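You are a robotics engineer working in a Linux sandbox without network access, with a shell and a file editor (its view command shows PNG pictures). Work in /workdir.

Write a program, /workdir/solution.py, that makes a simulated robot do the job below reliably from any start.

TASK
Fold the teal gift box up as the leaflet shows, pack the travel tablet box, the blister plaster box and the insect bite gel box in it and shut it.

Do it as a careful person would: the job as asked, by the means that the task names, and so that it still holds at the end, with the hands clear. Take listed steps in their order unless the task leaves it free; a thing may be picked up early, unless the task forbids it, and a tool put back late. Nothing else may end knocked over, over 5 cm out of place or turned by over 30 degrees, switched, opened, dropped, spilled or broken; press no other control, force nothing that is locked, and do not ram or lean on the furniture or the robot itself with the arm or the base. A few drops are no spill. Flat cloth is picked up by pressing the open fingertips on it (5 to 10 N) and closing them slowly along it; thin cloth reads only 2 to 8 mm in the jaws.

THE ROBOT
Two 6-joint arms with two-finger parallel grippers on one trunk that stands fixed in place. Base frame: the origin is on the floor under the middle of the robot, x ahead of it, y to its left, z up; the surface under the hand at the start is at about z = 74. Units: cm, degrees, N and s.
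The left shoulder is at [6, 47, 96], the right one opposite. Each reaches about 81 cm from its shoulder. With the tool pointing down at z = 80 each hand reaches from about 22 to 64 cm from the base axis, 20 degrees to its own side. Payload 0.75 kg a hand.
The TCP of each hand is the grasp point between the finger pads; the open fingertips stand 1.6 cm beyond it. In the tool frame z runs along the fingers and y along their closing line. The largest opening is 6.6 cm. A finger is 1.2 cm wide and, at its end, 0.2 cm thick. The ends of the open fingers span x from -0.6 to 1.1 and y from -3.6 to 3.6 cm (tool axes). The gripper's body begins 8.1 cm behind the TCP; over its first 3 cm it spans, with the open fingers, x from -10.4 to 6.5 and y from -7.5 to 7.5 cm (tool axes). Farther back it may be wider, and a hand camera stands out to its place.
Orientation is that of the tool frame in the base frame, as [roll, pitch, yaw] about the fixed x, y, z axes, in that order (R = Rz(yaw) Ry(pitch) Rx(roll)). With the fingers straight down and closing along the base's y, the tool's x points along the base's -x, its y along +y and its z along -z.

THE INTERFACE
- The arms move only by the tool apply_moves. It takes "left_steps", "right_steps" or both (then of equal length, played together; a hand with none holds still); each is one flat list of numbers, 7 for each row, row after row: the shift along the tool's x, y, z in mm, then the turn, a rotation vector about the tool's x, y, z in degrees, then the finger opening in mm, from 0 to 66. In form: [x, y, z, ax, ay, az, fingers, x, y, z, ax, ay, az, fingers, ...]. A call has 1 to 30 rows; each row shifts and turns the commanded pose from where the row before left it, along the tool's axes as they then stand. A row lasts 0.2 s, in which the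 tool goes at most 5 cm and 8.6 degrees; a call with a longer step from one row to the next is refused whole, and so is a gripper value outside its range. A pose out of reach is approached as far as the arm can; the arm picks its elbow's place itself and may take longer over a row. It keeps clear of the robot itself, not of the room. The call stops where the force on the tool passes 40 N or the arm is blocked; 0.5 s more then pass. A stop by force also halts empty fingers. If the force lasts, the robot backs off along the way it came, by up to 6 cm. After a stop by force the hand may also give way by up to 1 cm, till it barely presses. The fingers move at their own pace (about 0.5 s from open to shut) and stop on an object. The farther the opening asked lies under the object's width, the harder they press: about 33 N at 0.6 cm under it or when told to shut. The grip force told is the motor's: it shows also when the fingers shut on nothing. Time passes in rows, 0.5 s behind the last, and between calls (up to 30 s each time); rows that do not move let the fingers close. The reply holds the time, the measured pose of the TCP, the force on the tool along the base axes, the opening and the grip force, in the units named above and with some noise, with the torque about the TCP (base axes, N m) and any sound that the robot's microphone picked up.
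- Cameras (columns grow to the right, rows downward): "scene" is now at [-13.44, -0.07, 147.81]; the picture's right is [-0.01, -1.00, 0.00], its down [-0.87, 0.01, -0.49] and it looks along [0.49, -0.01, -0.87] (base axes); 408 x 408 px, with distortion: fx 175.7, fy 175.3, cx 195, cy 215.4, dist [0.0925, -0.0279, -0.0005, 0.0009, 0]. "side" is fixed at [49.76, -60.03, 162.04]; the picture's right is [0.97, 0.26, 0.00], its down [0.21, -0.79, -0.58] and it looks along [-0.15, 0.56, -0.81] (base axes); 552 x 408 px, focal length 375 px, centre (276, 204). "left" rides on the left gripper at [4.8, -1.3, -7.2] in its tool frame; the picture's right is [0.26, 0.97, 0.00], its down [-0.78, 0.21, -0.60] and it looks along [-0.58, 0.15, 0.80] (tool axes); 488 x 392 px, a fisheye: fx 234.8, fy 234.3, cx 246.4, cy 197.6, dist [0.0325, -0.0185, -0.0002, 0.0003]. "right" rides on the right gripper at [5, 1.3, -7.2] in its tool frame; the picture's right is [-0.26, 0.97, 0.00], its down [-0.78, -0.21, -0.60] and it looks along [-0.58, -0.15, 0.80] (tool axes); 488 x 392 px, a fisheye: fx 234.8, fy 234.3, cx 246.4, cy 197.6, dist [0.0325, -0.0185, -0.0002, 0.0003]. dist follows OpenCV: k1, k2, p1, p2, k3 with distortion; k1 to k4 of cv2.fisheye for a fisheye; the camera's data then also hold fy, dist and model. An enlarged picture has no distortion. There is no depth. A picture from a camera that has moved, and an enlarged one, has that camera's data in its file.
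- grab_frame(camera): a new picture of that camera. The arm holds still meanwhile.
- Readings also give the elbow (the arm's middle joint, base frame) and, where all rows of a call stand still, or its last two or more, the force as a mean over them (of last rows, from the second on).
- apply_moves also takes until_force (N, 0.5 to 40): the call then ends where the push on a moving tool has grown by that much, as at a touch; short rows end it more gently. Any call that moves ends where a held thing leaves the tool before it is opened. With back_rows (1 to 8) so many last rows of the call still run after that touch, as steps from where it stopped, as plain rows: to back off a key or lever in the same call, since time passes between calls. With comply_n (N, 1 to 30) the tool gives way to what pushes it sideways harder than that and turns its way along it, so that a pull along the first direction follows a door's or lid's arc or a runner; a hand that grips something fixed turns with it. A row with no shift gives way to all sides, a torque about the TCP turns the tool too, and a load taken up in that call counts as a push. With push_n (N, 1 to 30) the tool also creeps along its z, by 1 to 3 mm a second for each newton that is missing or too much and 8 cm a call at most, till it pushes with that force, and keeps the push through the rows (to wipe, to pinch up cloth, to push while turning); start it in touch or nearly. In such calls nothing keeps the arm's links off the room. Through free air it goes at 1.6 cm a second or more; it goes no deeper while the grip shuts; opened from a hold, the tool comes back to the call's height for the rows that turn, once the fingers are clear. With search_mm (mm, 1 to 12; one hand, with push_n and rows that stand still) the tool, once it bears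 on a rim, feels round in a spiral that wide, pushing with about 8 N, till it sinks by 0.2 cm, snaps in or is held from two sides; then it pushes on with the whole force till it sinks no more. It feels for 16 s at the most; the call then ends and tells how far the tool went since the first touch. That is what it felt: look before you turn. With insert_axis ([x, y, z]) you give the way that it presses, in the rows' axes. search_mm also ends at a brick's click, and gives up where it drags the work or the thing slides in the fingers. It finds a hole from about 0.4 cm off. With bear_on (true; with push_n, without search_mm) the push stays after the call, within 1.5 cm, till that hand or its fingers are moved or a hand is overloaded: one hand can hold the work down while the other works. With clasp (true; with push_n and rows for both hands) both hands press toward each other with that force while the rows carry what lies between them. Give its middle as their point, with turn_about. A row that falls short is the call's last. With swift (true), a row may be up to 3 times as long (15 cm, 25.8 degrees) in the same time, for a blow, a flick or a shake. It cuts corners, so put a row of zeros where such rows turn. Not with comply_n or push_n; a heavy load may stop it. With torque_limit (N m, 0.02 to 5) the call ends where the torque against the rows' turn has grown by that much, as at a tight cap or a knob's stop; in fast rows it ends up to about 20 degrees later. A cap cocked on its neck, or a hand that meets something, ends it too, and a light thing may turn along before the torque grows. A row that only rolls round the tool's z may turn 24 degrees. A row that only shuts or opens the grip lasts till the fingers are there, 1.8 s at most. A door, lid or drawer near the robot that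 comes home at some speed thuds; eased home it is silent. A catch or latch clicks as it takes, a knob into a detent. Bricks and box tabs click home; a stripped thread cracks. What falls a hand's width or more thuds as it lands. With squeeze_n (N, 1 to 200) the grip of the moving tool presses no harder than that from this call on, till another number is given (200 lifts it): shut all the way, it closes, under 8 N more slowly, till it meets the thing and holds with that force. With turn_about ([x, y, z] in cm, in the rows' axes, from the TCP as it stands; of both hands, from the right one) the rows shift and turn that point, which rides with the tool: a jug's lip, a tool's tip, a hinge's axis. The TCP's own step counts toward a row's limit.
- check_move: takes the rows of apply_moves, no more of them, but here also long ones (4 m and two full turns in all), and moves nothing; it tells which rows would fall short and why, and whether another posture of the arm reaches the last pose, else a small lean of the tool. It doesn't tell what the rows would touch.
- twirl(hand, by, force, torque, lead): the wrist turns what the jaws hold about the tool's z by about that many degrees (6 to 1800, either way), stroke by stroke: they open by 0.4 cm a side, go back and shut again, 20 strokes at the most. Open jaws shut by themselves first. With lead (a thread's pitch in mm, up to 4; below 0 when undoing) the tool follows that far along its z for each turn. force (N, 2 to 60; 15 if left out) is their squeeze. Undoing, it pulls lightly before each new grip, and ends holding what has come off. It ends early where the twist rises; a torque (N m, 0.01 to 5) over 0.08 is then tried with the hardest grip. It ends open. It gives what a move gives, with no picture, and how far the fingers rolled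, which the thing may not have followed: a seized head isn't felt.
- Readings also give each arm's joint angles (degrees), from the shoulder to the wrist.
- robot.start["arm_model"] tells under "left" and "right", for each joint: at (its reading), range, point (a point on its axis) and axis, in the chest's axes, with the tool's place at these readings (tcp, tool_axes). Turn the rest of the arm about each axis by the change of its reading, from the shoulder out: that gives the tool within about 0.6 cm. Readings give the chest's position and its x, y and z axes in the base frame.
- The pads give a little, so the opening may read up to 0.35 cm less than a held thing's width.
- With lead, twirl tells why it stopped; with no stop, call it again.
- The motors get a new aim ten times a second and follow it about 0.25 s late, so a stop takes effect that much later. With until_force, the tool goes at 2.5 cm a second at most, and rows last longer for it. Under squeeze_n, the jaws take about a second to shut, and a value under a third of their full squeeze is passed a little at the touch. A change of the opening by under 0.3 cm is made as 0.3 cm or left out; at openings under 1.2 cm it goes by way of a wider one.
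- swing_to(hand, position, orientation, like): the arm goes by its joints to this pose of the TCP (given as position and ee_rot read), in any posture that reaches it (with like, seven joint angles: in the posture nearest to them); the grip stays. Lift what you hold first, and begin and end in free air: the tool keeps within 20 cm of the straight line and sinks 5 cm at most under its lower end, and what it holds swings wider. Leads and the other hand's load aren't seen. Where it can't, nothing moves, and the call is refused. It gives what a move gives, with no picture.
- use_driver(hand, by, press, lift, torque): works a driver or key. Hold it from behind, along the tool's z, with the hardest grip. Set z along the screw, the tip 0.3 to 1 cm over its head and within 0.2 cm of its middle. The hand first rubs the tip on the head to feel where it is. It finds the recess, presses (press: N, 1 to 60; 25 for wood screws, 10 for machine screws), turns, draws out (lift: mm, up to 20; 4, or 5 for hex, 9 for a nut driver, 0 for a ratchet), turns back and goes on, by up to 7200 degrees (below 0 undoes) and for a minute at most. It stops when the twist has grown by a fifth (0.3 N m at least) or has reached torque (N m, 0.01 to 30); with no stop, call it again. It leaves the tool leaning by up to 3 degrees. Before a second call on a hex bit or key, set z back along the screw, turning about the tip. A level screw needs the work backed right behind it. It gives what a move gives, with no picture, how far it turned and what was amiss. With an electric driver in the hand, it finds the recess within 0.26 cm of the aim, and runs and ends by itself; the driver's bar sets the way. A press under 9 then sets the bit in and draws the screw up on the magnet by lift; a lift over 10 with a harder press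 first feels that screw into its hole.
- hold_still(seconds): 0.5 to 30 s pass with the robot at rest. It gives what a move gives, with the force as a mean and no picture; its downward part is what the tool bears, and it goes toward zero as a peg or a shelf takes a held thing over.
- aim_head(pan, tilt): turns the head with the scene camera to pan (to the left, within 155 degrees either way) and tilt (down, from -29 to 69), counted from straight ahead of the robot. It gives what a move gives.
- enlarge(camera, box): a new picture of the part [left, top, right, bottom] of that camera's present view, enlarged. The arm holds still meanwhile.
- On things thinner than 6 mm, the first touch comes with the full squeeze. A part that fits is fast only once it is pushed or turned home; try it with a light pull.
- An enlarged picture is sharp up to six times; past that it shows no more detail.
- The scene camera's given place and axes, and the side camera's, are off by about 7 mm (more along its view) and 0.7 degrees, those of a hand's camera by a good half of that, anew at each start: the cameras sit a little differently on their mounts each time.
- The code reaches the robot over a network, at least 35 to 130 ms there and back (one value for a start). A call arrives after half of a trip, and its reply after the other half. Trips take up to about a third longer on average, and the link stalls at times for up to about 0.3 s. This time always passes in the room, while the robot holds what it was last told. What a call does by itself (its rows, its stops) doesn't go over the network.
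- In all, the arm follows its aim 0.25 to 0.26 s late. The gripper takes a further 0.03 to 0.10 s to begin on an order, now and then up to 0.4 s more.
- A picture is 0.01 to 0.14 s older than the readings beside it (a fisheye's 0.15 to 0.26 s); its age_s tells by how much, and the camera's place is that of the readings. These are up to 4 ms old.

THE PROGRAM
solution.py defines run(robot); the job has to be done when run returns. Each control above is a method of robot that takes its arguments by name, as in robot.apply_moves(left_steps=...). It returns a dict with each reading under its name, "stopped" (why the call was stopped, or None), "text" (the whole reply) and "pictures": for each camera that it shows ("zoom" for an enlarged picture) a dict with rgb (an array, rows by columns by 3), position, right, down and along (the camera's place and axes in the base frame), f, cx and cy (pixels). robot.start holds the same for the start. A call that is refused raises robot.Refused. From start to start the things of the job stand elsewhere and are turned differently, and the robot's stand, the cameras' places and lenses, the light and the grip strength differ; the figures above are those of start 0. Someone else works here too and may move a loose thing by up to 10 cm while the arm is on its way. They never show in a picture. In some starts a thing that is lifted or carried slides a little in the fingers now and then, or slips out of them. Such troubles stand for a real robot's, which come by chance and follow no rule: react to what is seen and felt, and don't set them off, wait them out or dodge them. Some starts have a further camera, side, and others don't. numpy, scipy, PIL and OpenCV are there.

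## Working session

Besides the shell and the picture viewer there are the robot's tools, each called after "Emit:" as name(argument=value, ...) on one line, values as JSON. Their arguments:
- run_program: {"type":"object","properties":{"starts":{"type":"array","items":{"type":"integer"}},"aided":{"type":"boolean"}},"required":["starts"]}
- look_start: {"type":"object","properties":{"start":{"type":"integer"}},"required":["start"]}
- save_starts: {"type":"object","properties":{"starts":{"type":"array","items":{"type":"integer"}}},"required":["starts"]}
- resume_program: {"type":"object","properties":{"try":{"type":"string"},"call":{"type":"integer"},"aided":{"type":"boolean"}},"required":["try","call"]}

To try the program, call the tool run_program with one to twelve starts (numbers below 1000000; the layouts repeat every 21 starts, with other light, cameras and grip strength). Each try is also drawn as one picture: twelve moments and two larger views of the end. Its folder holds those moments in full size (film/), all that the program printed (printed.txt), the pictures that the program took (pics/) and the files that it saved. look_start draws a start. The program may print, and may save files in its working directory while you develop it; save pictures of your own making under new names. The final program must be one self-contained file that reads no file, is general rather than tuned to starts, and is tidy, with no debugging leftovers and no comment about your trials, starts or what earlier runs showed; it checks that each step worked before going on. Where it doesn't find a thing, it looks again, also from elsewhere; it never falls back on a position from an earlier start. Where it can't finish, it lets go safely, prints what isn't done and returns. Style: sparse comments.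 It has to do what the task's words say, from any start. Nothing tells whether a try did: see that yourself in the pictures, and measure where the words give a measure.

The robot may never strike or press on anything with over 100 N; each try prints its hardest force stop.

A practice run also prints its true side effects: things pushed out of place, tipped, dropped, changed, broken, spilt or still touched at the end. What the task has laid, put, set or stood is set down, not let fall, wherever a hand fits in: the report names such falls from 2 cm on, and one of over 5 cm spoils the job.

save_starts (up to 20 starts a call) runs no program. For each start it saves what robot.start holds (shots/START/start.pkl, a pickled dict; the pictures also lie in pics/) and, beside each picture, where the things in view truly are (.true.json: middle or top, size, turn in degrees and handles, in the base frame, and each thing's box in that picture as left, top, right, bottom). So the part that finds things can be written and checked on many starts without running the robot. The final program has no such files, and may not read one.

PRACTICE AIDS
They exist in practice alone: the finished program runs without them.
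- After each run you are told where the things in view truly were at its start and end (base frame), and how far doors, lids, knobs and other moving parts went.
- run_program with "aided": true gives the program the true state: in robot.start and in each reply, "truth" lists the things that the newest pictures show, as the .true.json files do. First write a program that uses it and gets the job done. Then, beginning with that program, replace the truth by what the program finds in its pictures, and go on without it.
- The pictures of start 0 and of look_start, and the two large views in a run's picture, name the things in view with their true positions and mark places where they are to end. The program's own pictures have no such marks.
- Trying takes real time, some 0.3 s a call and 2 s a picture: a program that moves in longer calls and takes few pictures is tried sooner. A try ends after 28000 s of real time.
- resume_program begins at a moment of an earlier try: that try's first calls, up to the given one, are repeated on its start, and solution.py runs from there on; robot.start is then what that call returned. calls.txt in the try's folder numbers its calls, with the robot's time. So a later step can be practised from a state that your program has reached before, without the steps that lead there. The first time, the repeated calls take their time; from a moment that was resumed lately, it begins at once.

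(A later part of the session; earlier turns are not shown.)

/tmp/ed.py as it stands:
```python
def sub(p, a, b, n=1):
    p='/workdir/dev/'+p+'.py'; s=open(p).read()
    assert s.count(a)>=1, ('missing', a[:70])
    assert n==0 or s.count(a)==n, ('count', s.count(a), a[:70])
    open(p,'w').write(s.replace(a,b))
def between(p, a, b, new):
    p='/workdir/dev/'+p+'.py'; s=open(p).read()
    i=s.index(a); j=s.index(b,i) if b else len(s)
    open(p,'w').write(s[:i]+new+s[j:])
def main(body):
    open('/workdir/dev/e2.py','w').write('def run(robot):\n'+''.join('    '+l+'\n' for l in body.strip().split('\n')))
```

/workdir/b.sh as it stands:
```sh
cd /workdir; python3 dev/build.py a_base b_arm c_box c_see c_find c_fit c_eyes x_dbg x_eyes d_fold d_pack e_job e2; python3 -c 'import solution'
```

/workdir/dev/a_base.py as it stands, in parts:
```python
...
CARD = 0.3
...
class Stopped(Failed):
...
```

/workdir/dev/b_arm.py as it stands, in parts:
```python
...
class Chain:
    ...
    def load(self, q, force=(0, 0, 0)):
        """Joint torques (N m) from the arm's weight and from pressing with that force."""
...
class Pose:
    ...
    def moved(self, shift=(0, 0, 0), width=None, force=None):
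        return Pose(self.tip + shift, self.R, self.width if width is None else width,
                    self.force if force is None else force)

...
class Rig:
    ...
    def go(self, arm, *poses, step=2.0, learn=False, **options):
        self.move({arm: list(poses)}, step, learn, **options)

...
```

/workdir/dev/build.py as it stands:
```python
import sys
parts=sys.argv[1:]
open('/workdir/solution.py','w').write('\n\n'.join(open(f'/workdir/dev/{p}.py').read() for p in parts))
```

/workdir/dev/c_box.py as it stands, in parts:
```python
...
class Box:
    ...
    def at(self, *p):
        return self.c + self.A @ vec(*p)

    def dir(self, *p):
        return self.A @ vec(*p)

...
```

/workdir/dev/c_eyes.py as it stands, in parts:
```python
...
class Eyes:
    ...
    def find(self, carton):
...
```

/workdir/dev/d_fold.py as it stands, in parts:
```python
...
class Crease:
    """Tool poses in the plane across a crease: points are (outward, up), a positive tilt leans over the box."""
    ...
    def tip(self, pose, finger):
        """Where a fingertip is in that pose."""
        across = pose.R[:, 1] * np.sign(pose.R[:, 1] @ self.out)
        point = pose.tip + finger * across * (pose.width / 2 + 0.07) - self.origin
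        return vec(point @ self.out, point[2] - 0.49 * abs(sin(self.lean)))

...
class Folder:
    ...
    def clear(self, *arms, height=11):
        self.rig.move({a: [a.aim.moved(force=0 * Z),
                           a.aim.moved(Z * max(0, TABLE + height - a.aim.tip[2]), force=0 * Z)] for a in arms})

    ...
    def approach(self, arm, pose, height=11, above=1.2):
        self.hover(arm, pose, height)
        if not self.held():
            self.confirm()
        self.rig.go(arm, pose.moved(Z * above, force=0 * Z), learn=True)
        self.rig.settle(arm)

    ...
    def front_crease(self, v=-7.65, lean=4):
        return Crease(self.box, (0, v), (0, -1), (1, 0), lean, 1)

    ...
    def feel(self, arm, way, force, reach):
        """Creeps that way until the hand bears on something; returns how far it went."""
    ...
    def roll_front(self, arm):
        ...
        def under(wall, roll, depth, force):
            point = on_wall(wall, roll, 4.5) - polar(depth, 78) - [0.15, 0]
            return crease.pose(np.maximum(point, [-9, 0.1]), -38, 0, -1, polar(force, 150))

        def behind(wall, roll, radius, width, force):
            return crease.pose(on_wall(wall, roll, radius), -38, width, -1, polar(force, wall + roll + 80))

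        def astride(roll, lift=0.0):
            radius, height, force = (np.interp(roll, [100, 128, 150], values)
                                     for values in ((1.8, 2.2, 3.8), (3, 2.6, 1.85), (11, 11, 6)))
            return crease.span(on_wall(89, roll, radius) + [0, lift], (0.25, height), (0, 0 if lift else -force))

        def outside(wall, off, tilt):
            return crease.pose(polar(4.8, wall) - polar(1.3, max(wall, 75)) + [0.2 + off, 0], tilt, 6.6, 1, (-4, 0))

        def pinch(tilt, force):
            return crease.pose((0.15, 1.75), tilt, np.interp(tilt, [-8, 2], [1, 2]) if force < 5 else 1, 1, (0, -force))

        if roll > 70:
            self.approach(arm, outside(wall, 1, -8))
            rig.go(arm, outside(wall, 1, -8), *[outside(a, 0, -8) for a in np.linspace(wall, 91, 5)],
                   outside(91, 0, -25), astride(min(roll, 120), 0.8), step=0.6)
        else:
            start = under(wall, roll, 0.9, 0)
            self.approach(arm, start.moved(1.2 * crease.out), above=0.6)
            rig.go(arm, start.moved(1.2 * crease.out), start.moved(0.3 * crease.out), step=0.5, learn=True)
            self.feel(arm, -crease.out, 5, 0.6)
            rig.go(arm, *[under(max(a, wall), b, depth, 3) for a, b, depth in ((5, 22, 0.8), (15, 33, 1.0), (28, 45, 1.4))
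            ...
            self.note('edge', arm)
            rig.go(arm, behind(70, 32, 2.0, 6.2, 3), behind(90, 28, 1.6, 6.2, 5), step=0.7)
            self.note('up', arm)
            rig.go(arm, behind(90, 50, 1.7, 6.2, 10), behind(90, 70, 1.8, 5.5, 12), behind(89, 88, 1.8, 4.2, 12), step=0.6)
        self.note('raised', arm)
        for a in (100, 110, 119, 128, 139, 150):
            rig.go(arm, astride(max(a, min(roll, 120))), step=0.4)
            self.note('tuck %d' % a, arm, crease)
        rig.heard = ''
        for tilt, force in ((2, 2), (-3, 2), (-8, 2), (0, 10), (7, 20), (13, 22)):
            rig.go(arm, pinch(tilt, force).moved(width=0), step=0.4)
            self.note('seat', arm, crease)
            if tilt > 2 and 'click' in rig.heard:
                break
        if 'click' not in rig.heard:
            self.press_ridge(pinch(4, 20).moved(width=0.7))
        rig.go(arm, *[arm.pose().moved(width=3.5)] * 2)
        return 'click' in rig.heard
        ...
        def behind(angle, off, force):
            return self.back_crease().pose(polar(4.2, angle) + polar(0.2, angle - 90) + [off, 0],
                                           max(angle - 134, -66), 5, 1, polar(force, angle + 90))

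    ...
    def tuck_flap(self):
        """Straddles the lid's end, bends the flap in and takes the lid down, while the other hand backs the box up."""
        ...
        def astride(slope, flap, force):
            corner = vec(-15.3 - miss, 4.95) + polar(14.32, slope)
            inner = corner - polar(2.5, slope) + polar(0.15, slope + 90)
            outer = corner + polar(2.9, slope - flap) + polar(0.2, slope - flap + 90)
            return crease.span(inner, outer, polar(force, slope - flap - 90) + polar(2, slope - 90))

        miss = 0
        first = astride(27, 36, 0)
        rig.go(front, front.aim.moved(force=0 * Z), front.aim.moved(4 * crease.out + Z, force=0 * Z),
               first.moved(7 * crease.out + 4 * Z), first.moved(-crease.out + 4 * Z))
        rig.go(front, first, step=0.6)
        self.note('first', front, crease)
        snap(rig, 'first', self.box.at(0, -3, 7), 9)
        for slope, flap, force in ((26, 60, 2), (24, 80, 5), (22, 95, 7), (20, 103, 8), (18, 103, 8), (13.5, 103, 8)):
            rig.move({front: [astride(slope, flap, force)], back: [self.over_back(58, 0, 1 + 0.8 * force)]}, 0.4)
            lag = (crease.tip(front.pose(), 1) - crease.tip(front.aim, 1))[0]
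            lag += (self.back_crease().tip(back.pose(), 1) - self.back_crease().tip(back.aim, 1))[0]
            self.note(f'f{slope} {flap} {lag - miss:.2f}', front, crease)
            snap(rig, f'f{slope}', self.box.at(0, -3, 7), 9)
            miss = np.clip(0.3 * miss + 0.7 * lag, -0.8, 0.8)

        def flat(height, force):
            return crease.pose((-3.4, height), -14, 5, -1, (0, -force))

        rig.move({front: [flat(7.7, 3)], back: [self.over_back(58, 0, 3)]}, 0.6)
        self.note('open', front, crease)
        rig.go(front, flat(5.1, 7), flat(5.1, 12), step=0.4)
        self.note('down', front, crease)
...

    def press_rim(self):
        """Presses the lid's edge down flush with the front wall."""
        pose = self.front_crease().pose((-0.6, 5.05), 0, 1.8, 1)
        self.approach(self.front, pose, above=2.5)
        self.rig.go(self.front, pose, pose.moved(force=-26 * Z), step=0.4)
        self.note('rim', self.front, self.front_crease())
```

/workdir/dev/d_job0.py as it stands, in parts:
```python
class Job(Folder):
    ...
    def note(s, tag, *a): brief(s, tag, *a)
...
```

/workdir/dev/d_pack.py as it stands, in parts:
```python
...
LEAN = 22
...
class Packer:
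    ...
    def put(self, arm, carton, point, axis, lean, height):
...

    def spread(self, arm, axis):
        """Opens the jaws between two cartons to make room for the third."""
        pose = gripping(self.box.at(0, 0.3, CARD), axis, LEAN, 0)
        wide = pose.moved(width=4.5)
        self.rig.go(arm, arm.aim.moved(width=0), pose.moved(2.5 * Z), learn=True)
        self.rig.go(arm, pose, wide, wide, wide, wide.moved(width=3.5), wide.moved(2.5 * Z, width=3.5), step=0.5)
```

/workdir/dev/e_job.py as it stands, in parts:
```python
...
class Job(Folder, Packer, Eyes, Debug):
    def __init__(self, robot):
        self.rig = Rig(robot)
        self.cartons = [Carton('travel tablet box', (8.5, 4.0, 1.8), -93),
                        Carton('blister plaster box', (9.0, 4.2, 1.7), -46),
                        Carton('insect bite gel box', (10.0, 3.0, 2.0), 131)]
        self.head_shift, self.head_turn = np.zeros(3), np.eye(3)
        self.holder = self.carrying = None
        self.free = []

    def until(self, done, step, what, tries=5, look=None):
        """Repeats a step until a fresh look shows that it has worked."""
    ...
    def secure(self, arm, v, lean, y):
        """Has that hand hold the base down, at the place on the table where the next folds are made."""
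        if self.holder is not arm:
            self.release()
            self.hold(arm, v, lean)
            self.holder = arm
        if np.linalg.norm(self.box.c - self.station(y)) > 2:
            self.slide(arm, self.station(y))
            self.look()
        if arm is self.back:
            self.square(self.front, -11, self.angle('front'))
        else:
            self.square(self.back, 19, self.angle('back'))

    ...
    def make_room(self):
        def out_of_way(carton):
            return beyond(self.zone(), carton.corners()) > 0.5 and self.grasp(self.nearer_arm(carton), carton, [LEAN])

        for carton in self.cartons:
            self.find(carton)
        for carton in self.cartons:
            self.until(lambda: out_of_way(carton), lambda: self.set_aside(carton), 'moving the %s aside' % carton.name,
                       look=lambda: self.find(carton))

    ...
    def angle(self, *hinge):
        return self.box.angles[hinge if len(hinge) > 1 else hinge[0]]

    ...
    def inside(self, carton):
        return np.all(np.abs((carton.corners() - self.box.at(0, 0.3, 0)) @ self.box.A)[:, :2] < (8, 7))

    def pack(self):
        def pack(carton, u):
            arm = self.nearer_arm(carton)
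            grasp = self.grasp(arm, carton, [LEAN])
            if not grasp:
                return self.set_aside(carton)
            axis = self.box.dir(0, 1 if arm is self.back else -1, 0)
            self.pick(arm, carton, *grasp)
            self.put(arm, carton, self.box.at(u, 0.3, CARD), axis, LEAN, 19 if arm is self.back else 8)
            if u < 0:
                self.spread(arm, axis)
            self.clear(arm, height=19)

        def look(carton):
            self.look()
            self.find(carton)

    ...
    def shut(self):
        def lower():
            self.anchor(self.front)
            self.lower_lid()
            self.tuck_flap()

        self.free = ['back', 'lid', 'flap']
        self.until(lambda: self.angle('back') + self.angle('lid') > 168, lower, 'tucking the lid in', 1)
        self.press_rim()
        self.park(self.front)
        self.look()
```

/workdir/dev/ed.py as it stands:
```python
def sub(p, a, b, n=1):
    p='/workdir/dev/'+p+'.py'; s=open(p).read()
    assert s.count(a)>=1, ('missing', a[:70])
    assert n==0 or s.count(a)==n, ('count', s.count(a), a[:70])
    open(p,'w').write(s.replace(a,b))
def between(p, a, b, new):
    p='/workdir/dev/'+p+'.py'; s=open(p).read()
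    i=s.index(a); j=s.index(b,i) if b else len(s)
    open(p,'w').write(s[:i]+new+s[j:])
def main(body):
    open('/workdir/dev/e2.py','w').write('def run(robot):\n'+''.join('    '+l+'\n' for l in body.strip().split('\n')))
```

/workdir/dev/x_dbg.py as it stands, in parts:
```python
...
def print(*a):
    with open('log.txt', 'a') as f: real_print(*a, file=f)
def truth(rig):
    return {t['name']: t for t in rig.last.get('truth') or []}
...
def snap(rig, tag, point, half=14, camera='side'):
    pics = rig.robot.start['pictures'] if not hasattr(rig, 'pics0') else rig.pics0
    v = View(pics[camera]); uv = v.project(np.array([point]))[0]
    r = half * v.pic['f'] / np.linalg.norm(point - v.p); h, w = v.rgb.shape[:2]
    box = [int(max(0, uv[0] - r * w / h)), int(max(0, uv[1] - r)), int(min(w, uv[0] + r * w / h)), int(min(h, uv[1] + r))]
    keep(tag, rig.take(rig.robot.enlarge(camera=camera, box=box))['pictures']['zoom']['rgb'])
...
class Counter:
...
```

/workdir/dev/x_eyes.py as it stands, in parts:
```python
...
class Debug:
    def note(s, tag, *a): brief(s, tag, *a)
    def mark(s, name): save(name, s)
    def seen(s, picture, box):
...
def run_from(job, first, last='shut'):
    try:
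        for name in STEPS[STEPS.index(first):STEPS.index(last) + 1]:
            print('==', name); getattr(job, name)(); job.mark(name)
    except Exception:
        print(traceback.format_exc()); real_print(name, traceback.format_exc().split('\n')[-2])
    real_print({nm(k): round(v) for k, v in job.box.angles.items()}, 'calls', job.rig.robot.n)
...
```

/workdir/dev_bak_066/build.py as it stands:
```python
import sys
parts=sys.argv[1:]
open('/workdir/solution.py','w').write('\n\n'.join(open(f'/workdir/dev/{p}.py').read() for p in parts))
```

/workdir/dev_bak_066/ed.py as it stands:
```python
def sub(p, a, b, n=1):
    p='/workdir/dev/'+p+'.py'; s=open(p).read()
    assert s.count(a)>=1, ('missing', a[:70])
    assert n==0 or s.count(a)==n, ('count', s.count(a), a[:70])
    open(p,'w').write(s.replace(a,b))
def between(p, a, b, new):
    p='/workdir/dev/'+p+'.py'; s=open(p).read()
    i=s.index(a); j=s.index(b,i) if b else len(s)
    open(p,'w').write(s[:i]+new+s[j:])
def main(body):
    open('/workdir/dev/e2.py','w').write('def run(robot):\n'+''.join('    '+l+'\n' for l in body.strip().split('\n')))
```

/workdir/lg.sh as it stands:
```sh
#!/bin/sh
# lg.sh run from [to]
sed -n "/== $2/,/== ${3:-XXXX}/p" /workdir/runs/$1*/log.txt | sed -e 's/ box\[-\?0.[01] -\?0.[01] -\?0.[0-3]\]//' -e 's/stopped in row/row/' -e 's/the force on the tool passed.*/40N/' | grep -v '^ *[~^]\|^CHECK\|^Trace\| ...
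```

```bash
cd /workdir && ./lg.sh 070_start0 pack; ls runs/070_start0 runs/070_start0/film; cat runs/070_start0/printed.txt | tail -5
```

```text
== pack
picked w=3.91 g=8.4 FL=52 LID=-0 lw=95 rw=95 F=[12 -5  0] e=[-0.09 -0.2   0.  ]
put      BW=29 F=[ 2 -1  6] e=[ 0.18 -0.05 -0.12]
picked w=4.09 g=8.9  F=[0 0 0] e=[-0.09 -0.16 -0.02]
put       F=[ 8 -6 10] e=[-0.02  0.17  0.41]
picked w=2.92 g=7.8  F=[ 0 -1  0] e=[ 0.01  0.17 -0.04]
put       F=[-12 -14   4] e=[-0.02 -0.09 -0.  ]
== shut
up       LID=8 F=[-12 -12   0] e=[ 0.12 -0.03 -0.  ]
lowered  BW=90 LID=58 lbe=90 rbe=90 (-3.79,7.30)(0.24,3.84) w=5.17 g=0 F=[-10 -12   6]
first    LID=64 (-4.73,10.22)(0.46,11.00) w=5.11 g=0 F=[ 4 -5  6]
f26 60 0.44 FL=54 LID=67 box[-0.1 -0.3 0.2] (-4.68,9.66)(0.26,9.20) w=4.83 g=0 F=[ 13 -16  -2]
f24 80 0.04 BW=88 FL=76 LID=71 (-4.71,9.24)(-0.53,7.85) w=4.26 g=0 F=[ 13 -10  -4]
f22 95 -0.18 BW=87 FL=94 LID=73 (-4.72,9.19)(-1.33,7.31) w=3.73 g=1 F=[12 -9 -4]
f20 103 -0.18 FL=101 LID=75 (-4.58,9.03)(-1.66,6.94) w=3.45 g=1 F=[3 1 6]
f18 103 -0.03 FL=98 LID=78 (-4.33,8.65)(-1.50,6.45) w=3.45 g=1 F=[3 0 5]
f13.5 103 0.09 FL=96 LID=82 (-3.93,7.74)(-1.27,5.33) w=3.45 g=0 F=[ 2 -1  4]
open     FL=92 LID=81 box[-0.0 -0.6 0.1] (-4.21,7.62)(0.90,6.32) w=5.13 g=1 F=[-11  11   2]
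down     BW=87 FL=90 LID=88 box[-0.3 -0.4 -0.2] (-3.77,6.03)(1.33,4.70) w=5.13 g=1 F=[-1  0 18]
look34 BW=90/87 LID=92 FL=59/90 mv[-0.4 -0.2 -0.3] fault 0.005
look35 LID=97/88 FL=60/90 fault 0.004
rim      lw=96 (-2.65,6.10)(-0.81,6.08) w=1.7 g=0 F=[ 10 -10  35]
look36 FL=60/90 fault 0.005
runs/070_start0:
calls.txt
film
film.png
log.txt
look30.pkl
look31.pkl
look32.pkl
look33.pkl
look34.pkl
look35.pkl
look36.pkl
pack.pkl
pics
printed.txt
sheet0.png
shut.pkl
solution.py

runs/070_start0/film:
00_473s.png
01_499s.png
02_558s.png
03_588s.png
04_655s.png
05_693s.png
06_774s.png
07_817s.png
08_907s.png
09_955s.png
10_1064s.png
11_1098s.png
{'FW': 90, 'WT': 82, 'IW': 98, 'BW': 88, 'LID': 97, 'FL': 60, 's-': 90, 'e--': 93, 'e-+': 88, 'w-': 97, 's+': 90, 'e+-': 93, 'e++': 89, 'w+': 97, 'T': 0} calls 547
```

View /workdir/runs/070_start0/sheet0.png

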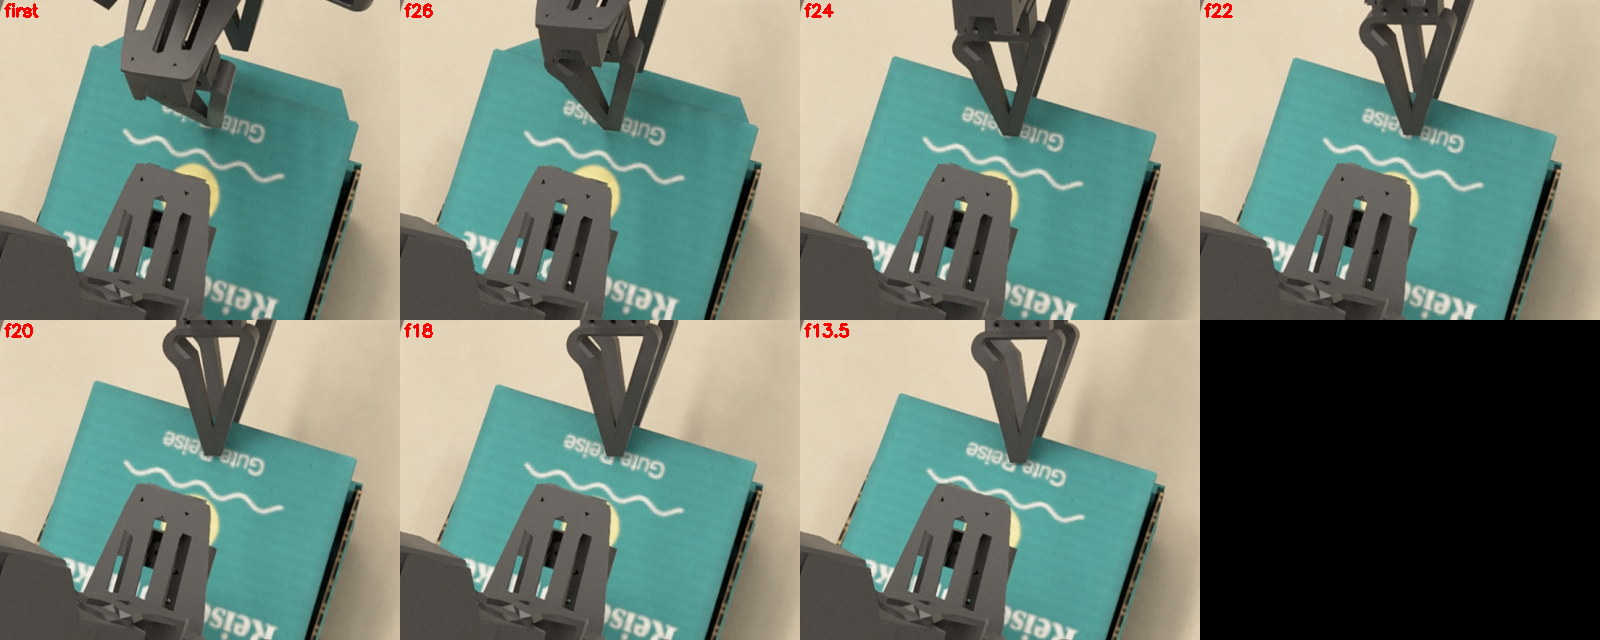

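```bash
cd /workdir && ls runs/070_start0/pics | grep png | tail -22 | tr '\n' ' '; cat dev/mont.py; python3 - <<'E'
import pickle
for n in (33,36):
    d=pickle.load(open(f'/workdir/runs/070_start0/look{n}.pkl','rb'))
    for k,t in d['truth'].items():
        if 'gift box ' not in k: print(n,t)
E
```

```text
485_left.png 504_zoom.png 505_zoom.png 506_zoom.png 509_left.png 533_zoom.png 534_zoom.png 535_zoom.png 538_right.png 558_zoom.png 559_zoom.png 563_zoom.png 578_zoom.png 580_zoom.png 582_zoom.png 584_zoom.png 586_zoom.png 588_zoom.png 590_zoom.png 597_zoom.png 600_zoom.png 608_zoom.png import sys,cv2,numpy as np,glob
d=sys.argv[1]; ims=[]
for k in sys.argv[2:]:
    f=sorted(glob.glob(f'/workdir/runs/{d}/{k}*.png'))[0]; im=cv2.resize(cv2.imread(f),(400,340)); cv2.putText(im,f.split('/')[-1],(4,16),0,0.5,(0,0,255),2); ims.append(im)
n=3 if len(ims) in (3,5,6,9) else 2 if len(ims)<3 else 4
ims+=[ims[0]*0]*(-len(ims)%n)
cv2.imwrite('/workdir/v/a.png',np.vstack([np.hstack(ims[i:i+n]) for i in range(0,len(ims),n)]))
33 {'name': 'teal gift box', 'centre': [42.1, 2.2, 74.1], 'size': [17.3, 15.3, 0.3], 'yaw': 175.0, 'tilt': 0, 'foot_top_z': [74.0, 74.3]}
33 {'name': 'travel tablet box', 'centre': [37.1, 2.5, 75.2], 'size': [8.5, 4.0, 1.8], 'yaw': -93.0, 'tilt': 0, 'foot_top_z': [74.3, 76.1]}
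33 {'name': 'blister plaster box', 'centre': [47.0, 1.1, 75.1], 'size': [9.0, 4.2, 1.7], 'yaw': -105.0, 'tilt': 0, 'foot_top_z': [74.3, 76.0]}
33 {'name': 'insect bite gel box', 'centre': [42.0, 2.2, 75.3], 'size': [10.0, 3.0, 2.0], 'yaw': 85.0, 'tilt': 0, 'foot_top_z': [74.3, 76.3]}
36 {'name': 'teal gift box', 'centre': [42.7, 2.3, 74.1], 'size': [17.3, 15.3, 0.3], 'yaw': 174.0, 'tilt': 0, 'foot_top_z': [74.0, 74.3]}
36 {'name': 'travel tablet box', 'centre': [37.6, 2.5, 75.2], 'size': [8.5, 4.0, 1.8], 'yaw': -93.0, 'tilt': 0, 'foot_top_z': [74.3, 76.1]}
36 {'name': 'blister plaster box', 'centre': [47.5, 1.1, 75.1], 'size': [9.0, 4.2, 1.7], 'yaw': -105.0, 'tilt': 0, 'foot_top_z': [74.3, 76.0]}
36 {'name': 'insect bite gel box', 'centre': [42.6, 2.3, 75.3], 'size': [10.0, 3.0, 2.0], 'yaw': 85.0, 'tilt': 0, 'foot_top_z': [74.3, 76.3]}
36 {'name': 'camomile tea box', 'centre': [42.5, -84.5, 84.0], 'size': [13.0, 6.5, 8.0], 'yaw': -90.0, 'tilt': 0, 'foot_top_z': [80.0, 88.0]}
```

```bash
cd /workdir && python3 dev/mont.py 070_start0/pics 533 558 563 597 600 608
```

```text
(no output)
```

View /workdir/v/a.png

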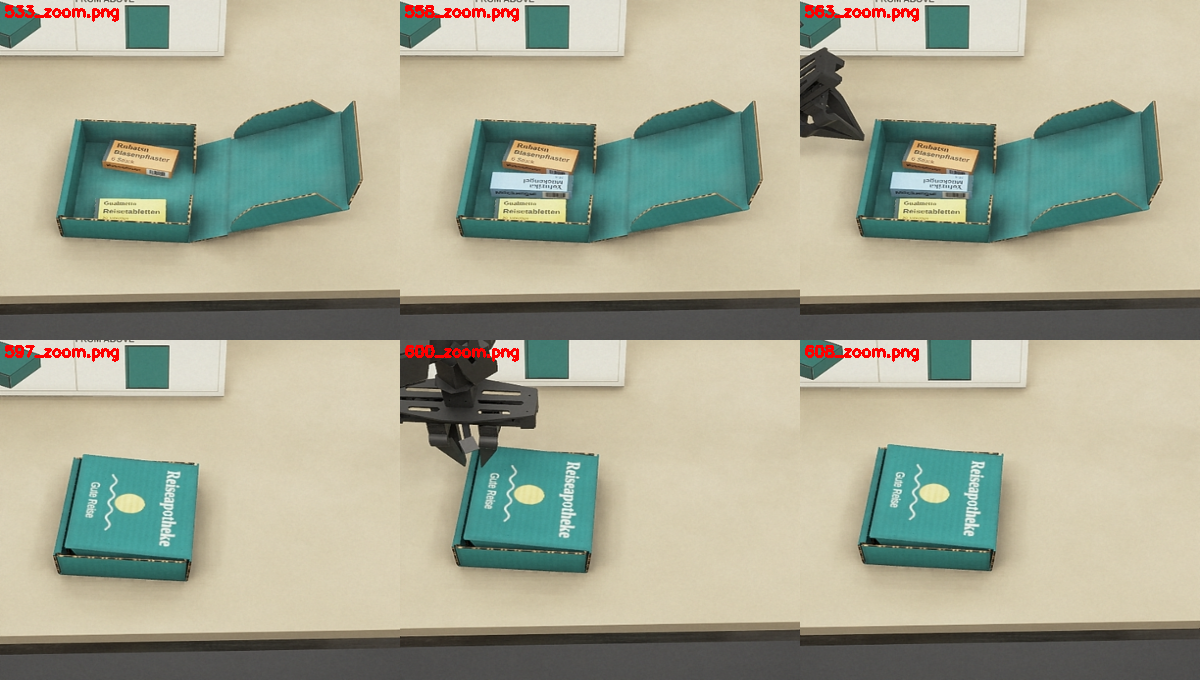

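```bash
cd /workdir; ./lg.sh 067_start0 fold_sides fold_front; ./lg.sh 068_start0 fold_front fold_back
```

```text
== fold_sides
look7 e--=-10/0 
close    LS=1 (-0.90,0.35)(4.89,0.16) w=5.66 g=6 F=[25 14  1]
prised   LS=10 box[0.3 0.1 -1.7] (0.35,0.38)(4.82,0.96) w=4.37 g=8 F=[26 13  2]
prised   LS=18 box[0.4 0.2 -2.0] (0.30,0.41)(4.66,1.57) w=4.37 g=10 F=[24 11  3]
prised   LS=23 box[0.4 0.2 -2.1] (0.25,0.45)(4.49,2.00) w=4.37 g=10 F=[22  8  4]
prised   LS=27 box[0.4 0.2 -2.2] (0.31,0.51)(4.36,2.33) w=4.3 g=10 F=[22  8  2]
feel 0.67 LS=8 box[0.4 0.2 -2.2]
pushed   LS=134 box[0.6 0.3 -3.1] (-8.02,3.14)(-2.01,2.65) w=5.91 g=1 F=[18  8  0]
bear 153 LS=148 lbe=-30 lfe=-30 box[0.6 0.3 -3.2] (-8.56,2.32)(-2.50,2.07) w=5.93 g=2 F=[12  7 18]
look8 e-+=-13 mv[0.7 0.3 -3.0] 
close    LS=82 lbe=-12 lfe=-12 (-1.42,0.43)(4.74,0.21) w=6.03 g=8 F=[ -9 -10  17]
prised   RS=9 box[-0.4 -0.1 -0.5] (-0.29,0.42)(4.59,0.99) w=4.78 g=9 F=[-15  -8  16]
prised   RS=17 box[-0.4 -0.1 -0.7] (-0.32,0.48)(4.44,1.64) w=4.76 g=8 F=[-16  -9  15]
prised   RS=22 box[-0.5 -0.1 -0.6] (-0.17,0.49)(4.31,2.01) w=4.6 g=8 F=[-18  -9  15]
prised   RS=25 box[-0.5 -0.1 -0.6] (-0.20,0.50)(4.18,2.32) w=4.6 g=8 F=[-18 -10  14]
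feel 0.65 RS=5 box[-0.5 -0.1 -0.5]
pushed   RS=8 box[-1.2 -0.3 0.7] (-7.86,3.12)(-1.77,2.61) w=5.98 g=0 F=[-10 -10   4]
bear 155  box[-1.2 -0.3 0.7] (-8.03,2.12)(-1.92,1.80) w=5.98 g=0 F=[-10  -9   4]
look9 s+=7 mv[-1.0 -0.3 1.0] 
close     (-1.09,0.44)(4.67,0.21) w=5.63 g=6 F=[-14 -11  16]
prised   RS=19 (-0.04,0.49)(4.50,1.08) w=4.44 g=13 F=[-17 -12  17]
prised   RS=26 (-0.04,0.52)(4.32,1.67) w=4.37 g=11 F=[-19 -13  15]
prised   RS=32 (-0.06,0.57)(4.18,2.11) w=4.37 g=11 F=[-19 -13  15]
prised   RS=36 (-0.02,0.50)(4.09,2.34) w=4.37 g=11 F=[-20 -11  15]
feel 0.54 RS=11
pushed   RS=132 box[-0.4 -0.1 -0.2] (-8.45,3.44)(-2.33,2.93) w=6.0 g=1 F=[-14  -8   5]
bear 150 RS=147 rbe=-28 rfe=-28 box[-0.4 -0.1 -0.1] (-8.66,2.28)(-2.52,1.96) w=6.0 g=1 F=[-11  -7  18]
look10 s+=85 e+-=-11 e++=-11 mv[-0.3 -0.1 0.0] 
== fold_ears
ear      LS=70 RS=85 lbe=163 rbe=-11 rfe=-11 F=[-17 -11   2] e=[ 0.12 -0.14  0.19]
look11 s-=72 e-+=87 
ear      RS=69 lbe=88 rbe=166 F=[12 10 -5] e=[-0.12 -0.04 -0.02]
look12 s+=69 e++=90 
look15  mv[-0.2 0.6 -0.5] 
ear      LS=67 lfe=171 rbe=89 F=[-19  14   3] e=[0.19 0.16 0.14]
look16 e--=93 
ear      RS=64 lfe=92 rfe=172 F=[ 12 -10  -6] e=[-0.18 -0.06  0.22]
look17 e+-=94 
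== fold_front
== fold_front
close    RS=68 rfe=94 (-1.47,0.20)(4.60,-0.01) w=5.93 g=12 F=[-12  14  14]
prised   IW=6 WT=6 (-0.74,0.21)(4.54,0.95) w=5.2 g=14 F=[-13  20  16]
prised   IW=12 WT=8 (-0.47,0.23)(4.36,1.65) w=4.9 g=14 F=[-16  24  16]
prised   IW=30 WT=11 (-0.34,0.35)(3.50,3.21) w=4.65 g=8 F=[-19  30  15]
prised   IW=10 WT=-0 (-0.52,0.27)(2.58,3.19) w=4.12 g=0 F=[-15  27   9]
nudge    LS=92 (-4.54,2.95)(0.14,3.62) w=4.58 g=2 F=[ 20 -13  -6]
nudge    LS=83 RS=92 (-4.46,3.05)(0.22,3.71) w=4.58 g=1 F=[-14  10   5]
feel 0.15 RS=85
edge     FW=48 IW=29 WT=14 box[-0.2 0.0 -1.1] F=[-2  5 -6] e=[-0.23  0.    0.5 ]
up       FW=91 IW=19 WT=8 box[-0.2 0.0 -1.1] F=[-11   9   4] e=[ 0.02  0.17 -0.05]
raised   FW=92 IW=31 RS=84 WT=53 lfe=107 rfe=119 box[-0.2 0.0 -1.1] F=[-11  12  12] e=[ 0.03 -0.13 -0.03]
tuck 100 LS=84 WT=58 lfe=107 rfe=113 box[-0.2 0.0 -1.1] (-2.22,5.34)(0.50,3.25) w=3.29 g=2 F=[-9 13 18]
tuck 110 IW=30 LS=84 WT=60 rfe=111 box[-0.3 0.1 -1.2] (-2.44,5.29)(0.47,3.50) w=3.27 g=1 F=[-15  16  18]
tuck 119 WT=61 box[-0.3 0.1 -1.2] (-2.44,5.23)(0.33,3.77) w=2.99 g=0 F=[-16  18  22]
tuck 128 IW=30 WT=62 box[-0.3 0.1 -1.2] (-2.43,5.21)(0.38,3.95) w=2.94 g=0 F=[-20  21  24]
STOP row 3 (left hand): 40N
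look18 FW=53 WT=15/35 IW=36/14 s-=84 s+=85 mv[-0.2 0.1 -1.2] 
feel 0.74 FW=60 IW=14 LS=83 WT=35 lfe=92 rfe=94
edge     FW=52 F=[ 3 -2  4] e=[ 0.2   0.17 -0.12]
up       FW=78 WT=40 F=[-10   8   4] e=[0.08 0.11 0.05]
raised   FW=90 IW=26 LS=84 WT=62 lfe=98 rfe=95 F=[-9  8  9] e=[ 0.24  0.07 -0.12]
tuck 100 IW=29 LS=87 RS=86 WT=69 lfe=100 rfe=98 (-2.49,5.06)(0.18,3.02) w=3.22 g=2 F=[-9  6 10]
tuck 110 FW=91 LS=90 RS=89 WT=79 (-2.60,4.55)(0.28,2.81) w=3.22 g=2 F=[-10   7  10]
tuck 119 IW=29 RS=90 WT=93 lfe=93 rfe=93 (-2.53,3.93)(0.21,2.52) w=2.94 g=2 F=[-12   8   7]
tuck 128 WT=97 lfe=92 rfe=92 (-2.53,3.70)(0.32,2.45) w=2.97 g=1 F=[-10   8   7]
tuck 139 IW=39 lfe=91 rfe=92 (-2.91,2.77)(0.24,2.12) w=3.08 g=1 F=[-9  7  6]
tuck 150 FW=89 IW=53 lfe=90 rfe=90 (-2.62,1.78)(0.28,1.80) w=2.76 g=3 F=[-15  18   6]
seat     FW=90 IW=64 WT=95 lfe=90 (-2.04,1.76)(0.17,1.81) w=2.07 g=32 F=[-17  19   5]
seat     IW=101 LS=88 RS=88 WT=72 lfe=90 (-1.17,1.91)(0.17,1.84) w=1.2 g=33 F=[ 13 -13  -2]
seat     IW=109 (-0.92,1.93)(0.15,1.78) w=0.94 g=33 F=[ 16 -17  -3]
seat     IW=100 WT=80 (-0.79,1.79)(0.18,1.79) w=0.83 g=33 F=[-13  14   7] heard: click, click
seat     FW=90 IW=99 WT=81 (-0.81,1.70)(0.25,1.82) w=0.92 g=34 F=[-12  16  14]
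look19 s-=90 s+=90 
== fold_back
```

```bash
cd /workdir && cp -r dev dev_bak_070 && cat > dev/p_tmp.py <<'E'
from ed import *
between('d_fold', "        if roll > 70:\n", "        rig.heard = ''\n", '''        rise = [behind(70, 32, 2.0, 6.2, 3), behind(90, 28, 1.6, 6.2, 5), behind(90, 50, 1.7, 6.2, 10),
                behind(90, 70, 1.8, 5.5, 12), behind(89, 88, 1.8, 4.2, 12)]
        if roll > 70:
            self.approach(arm, outside(wall, 1, -8))
            rig.go(arm, outside(wall, 1, -8), *[outside(a, 0, -8) for a in np.linspace(wall, 91, 5)],
                   outside(91, 0, -25), astride(min(roll, 120), 0.8), astride(120), step=0.6)
        else:
            start = under(wall, roll, 0.9, 0)
            self.approach(arm, start.moved(1.2 * crease.out), above=0.6)
            rig.go(arm, start.moved(1.2 * crease.out), start.moved(0.3 * crease.out), step=0.5, learn=True)
            self.feel(arm, -crease.out, 5, 0.6)
            rig.go(arm, *[under(max(a, wall), b, depth, 3) for a, b, depth in ((5, 22, 0.8), (15, 33, 1.0), (28, 45, 1.4))
                          if a + b > wall + roll], behind(max(50, wall), 38, 2.8, 3, 3), *rise, astride(100), step=0.6)
            self.note('raised', arm, crease)
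            # The first stroke levers the ears into the inner wall's way; easing off lets them spring back.
            for _ in range(4):
                rig.go(arm, *[pose.moved(force=0 * Z) for pose in rise[::-1]], step=1.0)
                self.note('eased', arm, crease)
                rig.go(arm, *rise, astride(100), astride(110), step=0.5)
                self.note('tuck', arm, crease)
                if crease.tip(arm.pose(), -1)[1] < 5.05:
                    break
            else:
                raise Stopped('the inner wall sticks on the ears')
        for a in (119, 128, 139, 150):
            rig.go(arm, astride(a), step=0.4)
            self.note('tuck %d' % a, arm, crease)
''')
sub('d_fold', "        snap(rig, 'first', self.box.at(0, -3, 7), 9)\n", "")
sub('d_fold', "            snap(rig, f'f{slope}', self.box.at(0, -3, 7), 9)\n", "")
between('d_fold', "    def press_rim(self):", None, '''    def press_rim(self):
        """Presses the lid's edge down and feels whether it has come flush with the front wall."""
        crease = self.front_crease()
        pose = crease.pose((-0.6, 5.05), 0, 1.8, 1)
        self.approach(self.front, pose, above=2.5)
        self.rig.go(self.front, pose, pose.moved(force=-26 * Z), step=0.4)
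        self.note('rim', self.front, crease)
        self.flush = crease.tip(self.front.pose(), 1)[1] < 5.6
''')
between('d_pack', "    def spread(self", None, '''    def spread(self, arm, near, far):
        """Pushes two packed cartons apart with both fingertips, which also squares them."""
        def between(u, height):
            return Crease(self.box, (u, 0.3), (0, -1), (1, 0), 10, 1).pose((0, height), 0, 5, 0)

        gap = np.clip(((near.c + far.c) / 2 - self.box.c) @ self.box.dir(1, 0, 0), -1.5, 1.5)
        self.note('gap %.2f' % gap)
        self.approach(arm, between(gap, 0.9), above=2.5)
        self.rig.go(arm, *[between(u, 0.9) for u in (gap, -1.8, -1.8, 1.8, 1.8, 0)], step=0.5)
        self.note('spread', arm)
        self.parted = True
''')
sub('e_job', '''            self.put(arm, carton, self.box.at(u, 0.3, CARD), axis, LEAN, 19 if arm is self.back else 8)
            if u < 0:
                self.spread(arm, axis)
            self.clear(arm, height=19)
''', '''            self.put(arm, carton, self.box.at(u, 0.3, CARD), axis, LEAN, 17.5 if arm is self.back else 8)
            self.clear(arm, height=17)
''')
sub('e_job', '''            self.find(carton)
            self.until(lambda: self.inside(carton)''', '''            if not u:
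                self.until(lambda: self.parted, lambda: self.spread(self.front, *self.cartons[:2]), 'making room in the box')
            self.find(carton)
            self.until(lambda: self.inside(carton)''')
sub('e_job', "            self.look()\n            self.find(carton)\n", "            self.look()\n            self.find(carton)\n            self.cartons_seen(carton)\n")
between('e_job', "        self.until(lambda: self.angle('back') + self.angle('lid') > 168", None, '''        self.until(lambda: tucked() and self.flush, lambda: self.press_rim() if tucked() else lower(), 'shutting the lid', 6)
''')
sub('e_job', '''            self.tuck_flap()
''', '''            self.tuck_flap()
            self.flush = False

        def tucked():
            return self.angle('back') + self.angle('lid') > 165
''')
sub('e_job', "        self.holder = self.carrying = None\n", "        self.holder = self.carrying = None\n        self.parted = self.flush = False\n")
sub('x_eyes', "    def mark(s, name)", '''    def cartons_seen(s, carton):
        o = []
        for c in s.cartons:
            t = truth(s.rig).get(c.name)
            if t and np.linalg.norm(t['centre'] - s.box.c) < 12:
                d = s.box.A.T @ (t['centre'] - s.box.c); o.append(f"({d[0]:.1f} {d[1]:.1f} {d[2]:.1f} {(t['yaw'] - s.box.yaw) % 180 - 90:.0f})")
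        print('cartons', *o, 'seen', (s.box.A.T @ (carton.c - s.box.c))[:2].round(1))
    def mark(s, name)''')
main("job = Job(Counter(robot)); run_from(job, 'setup')")
E
cd dev && python3 p_tmp.py && cd .. && sh b.sh
```

```text
(no output)
```

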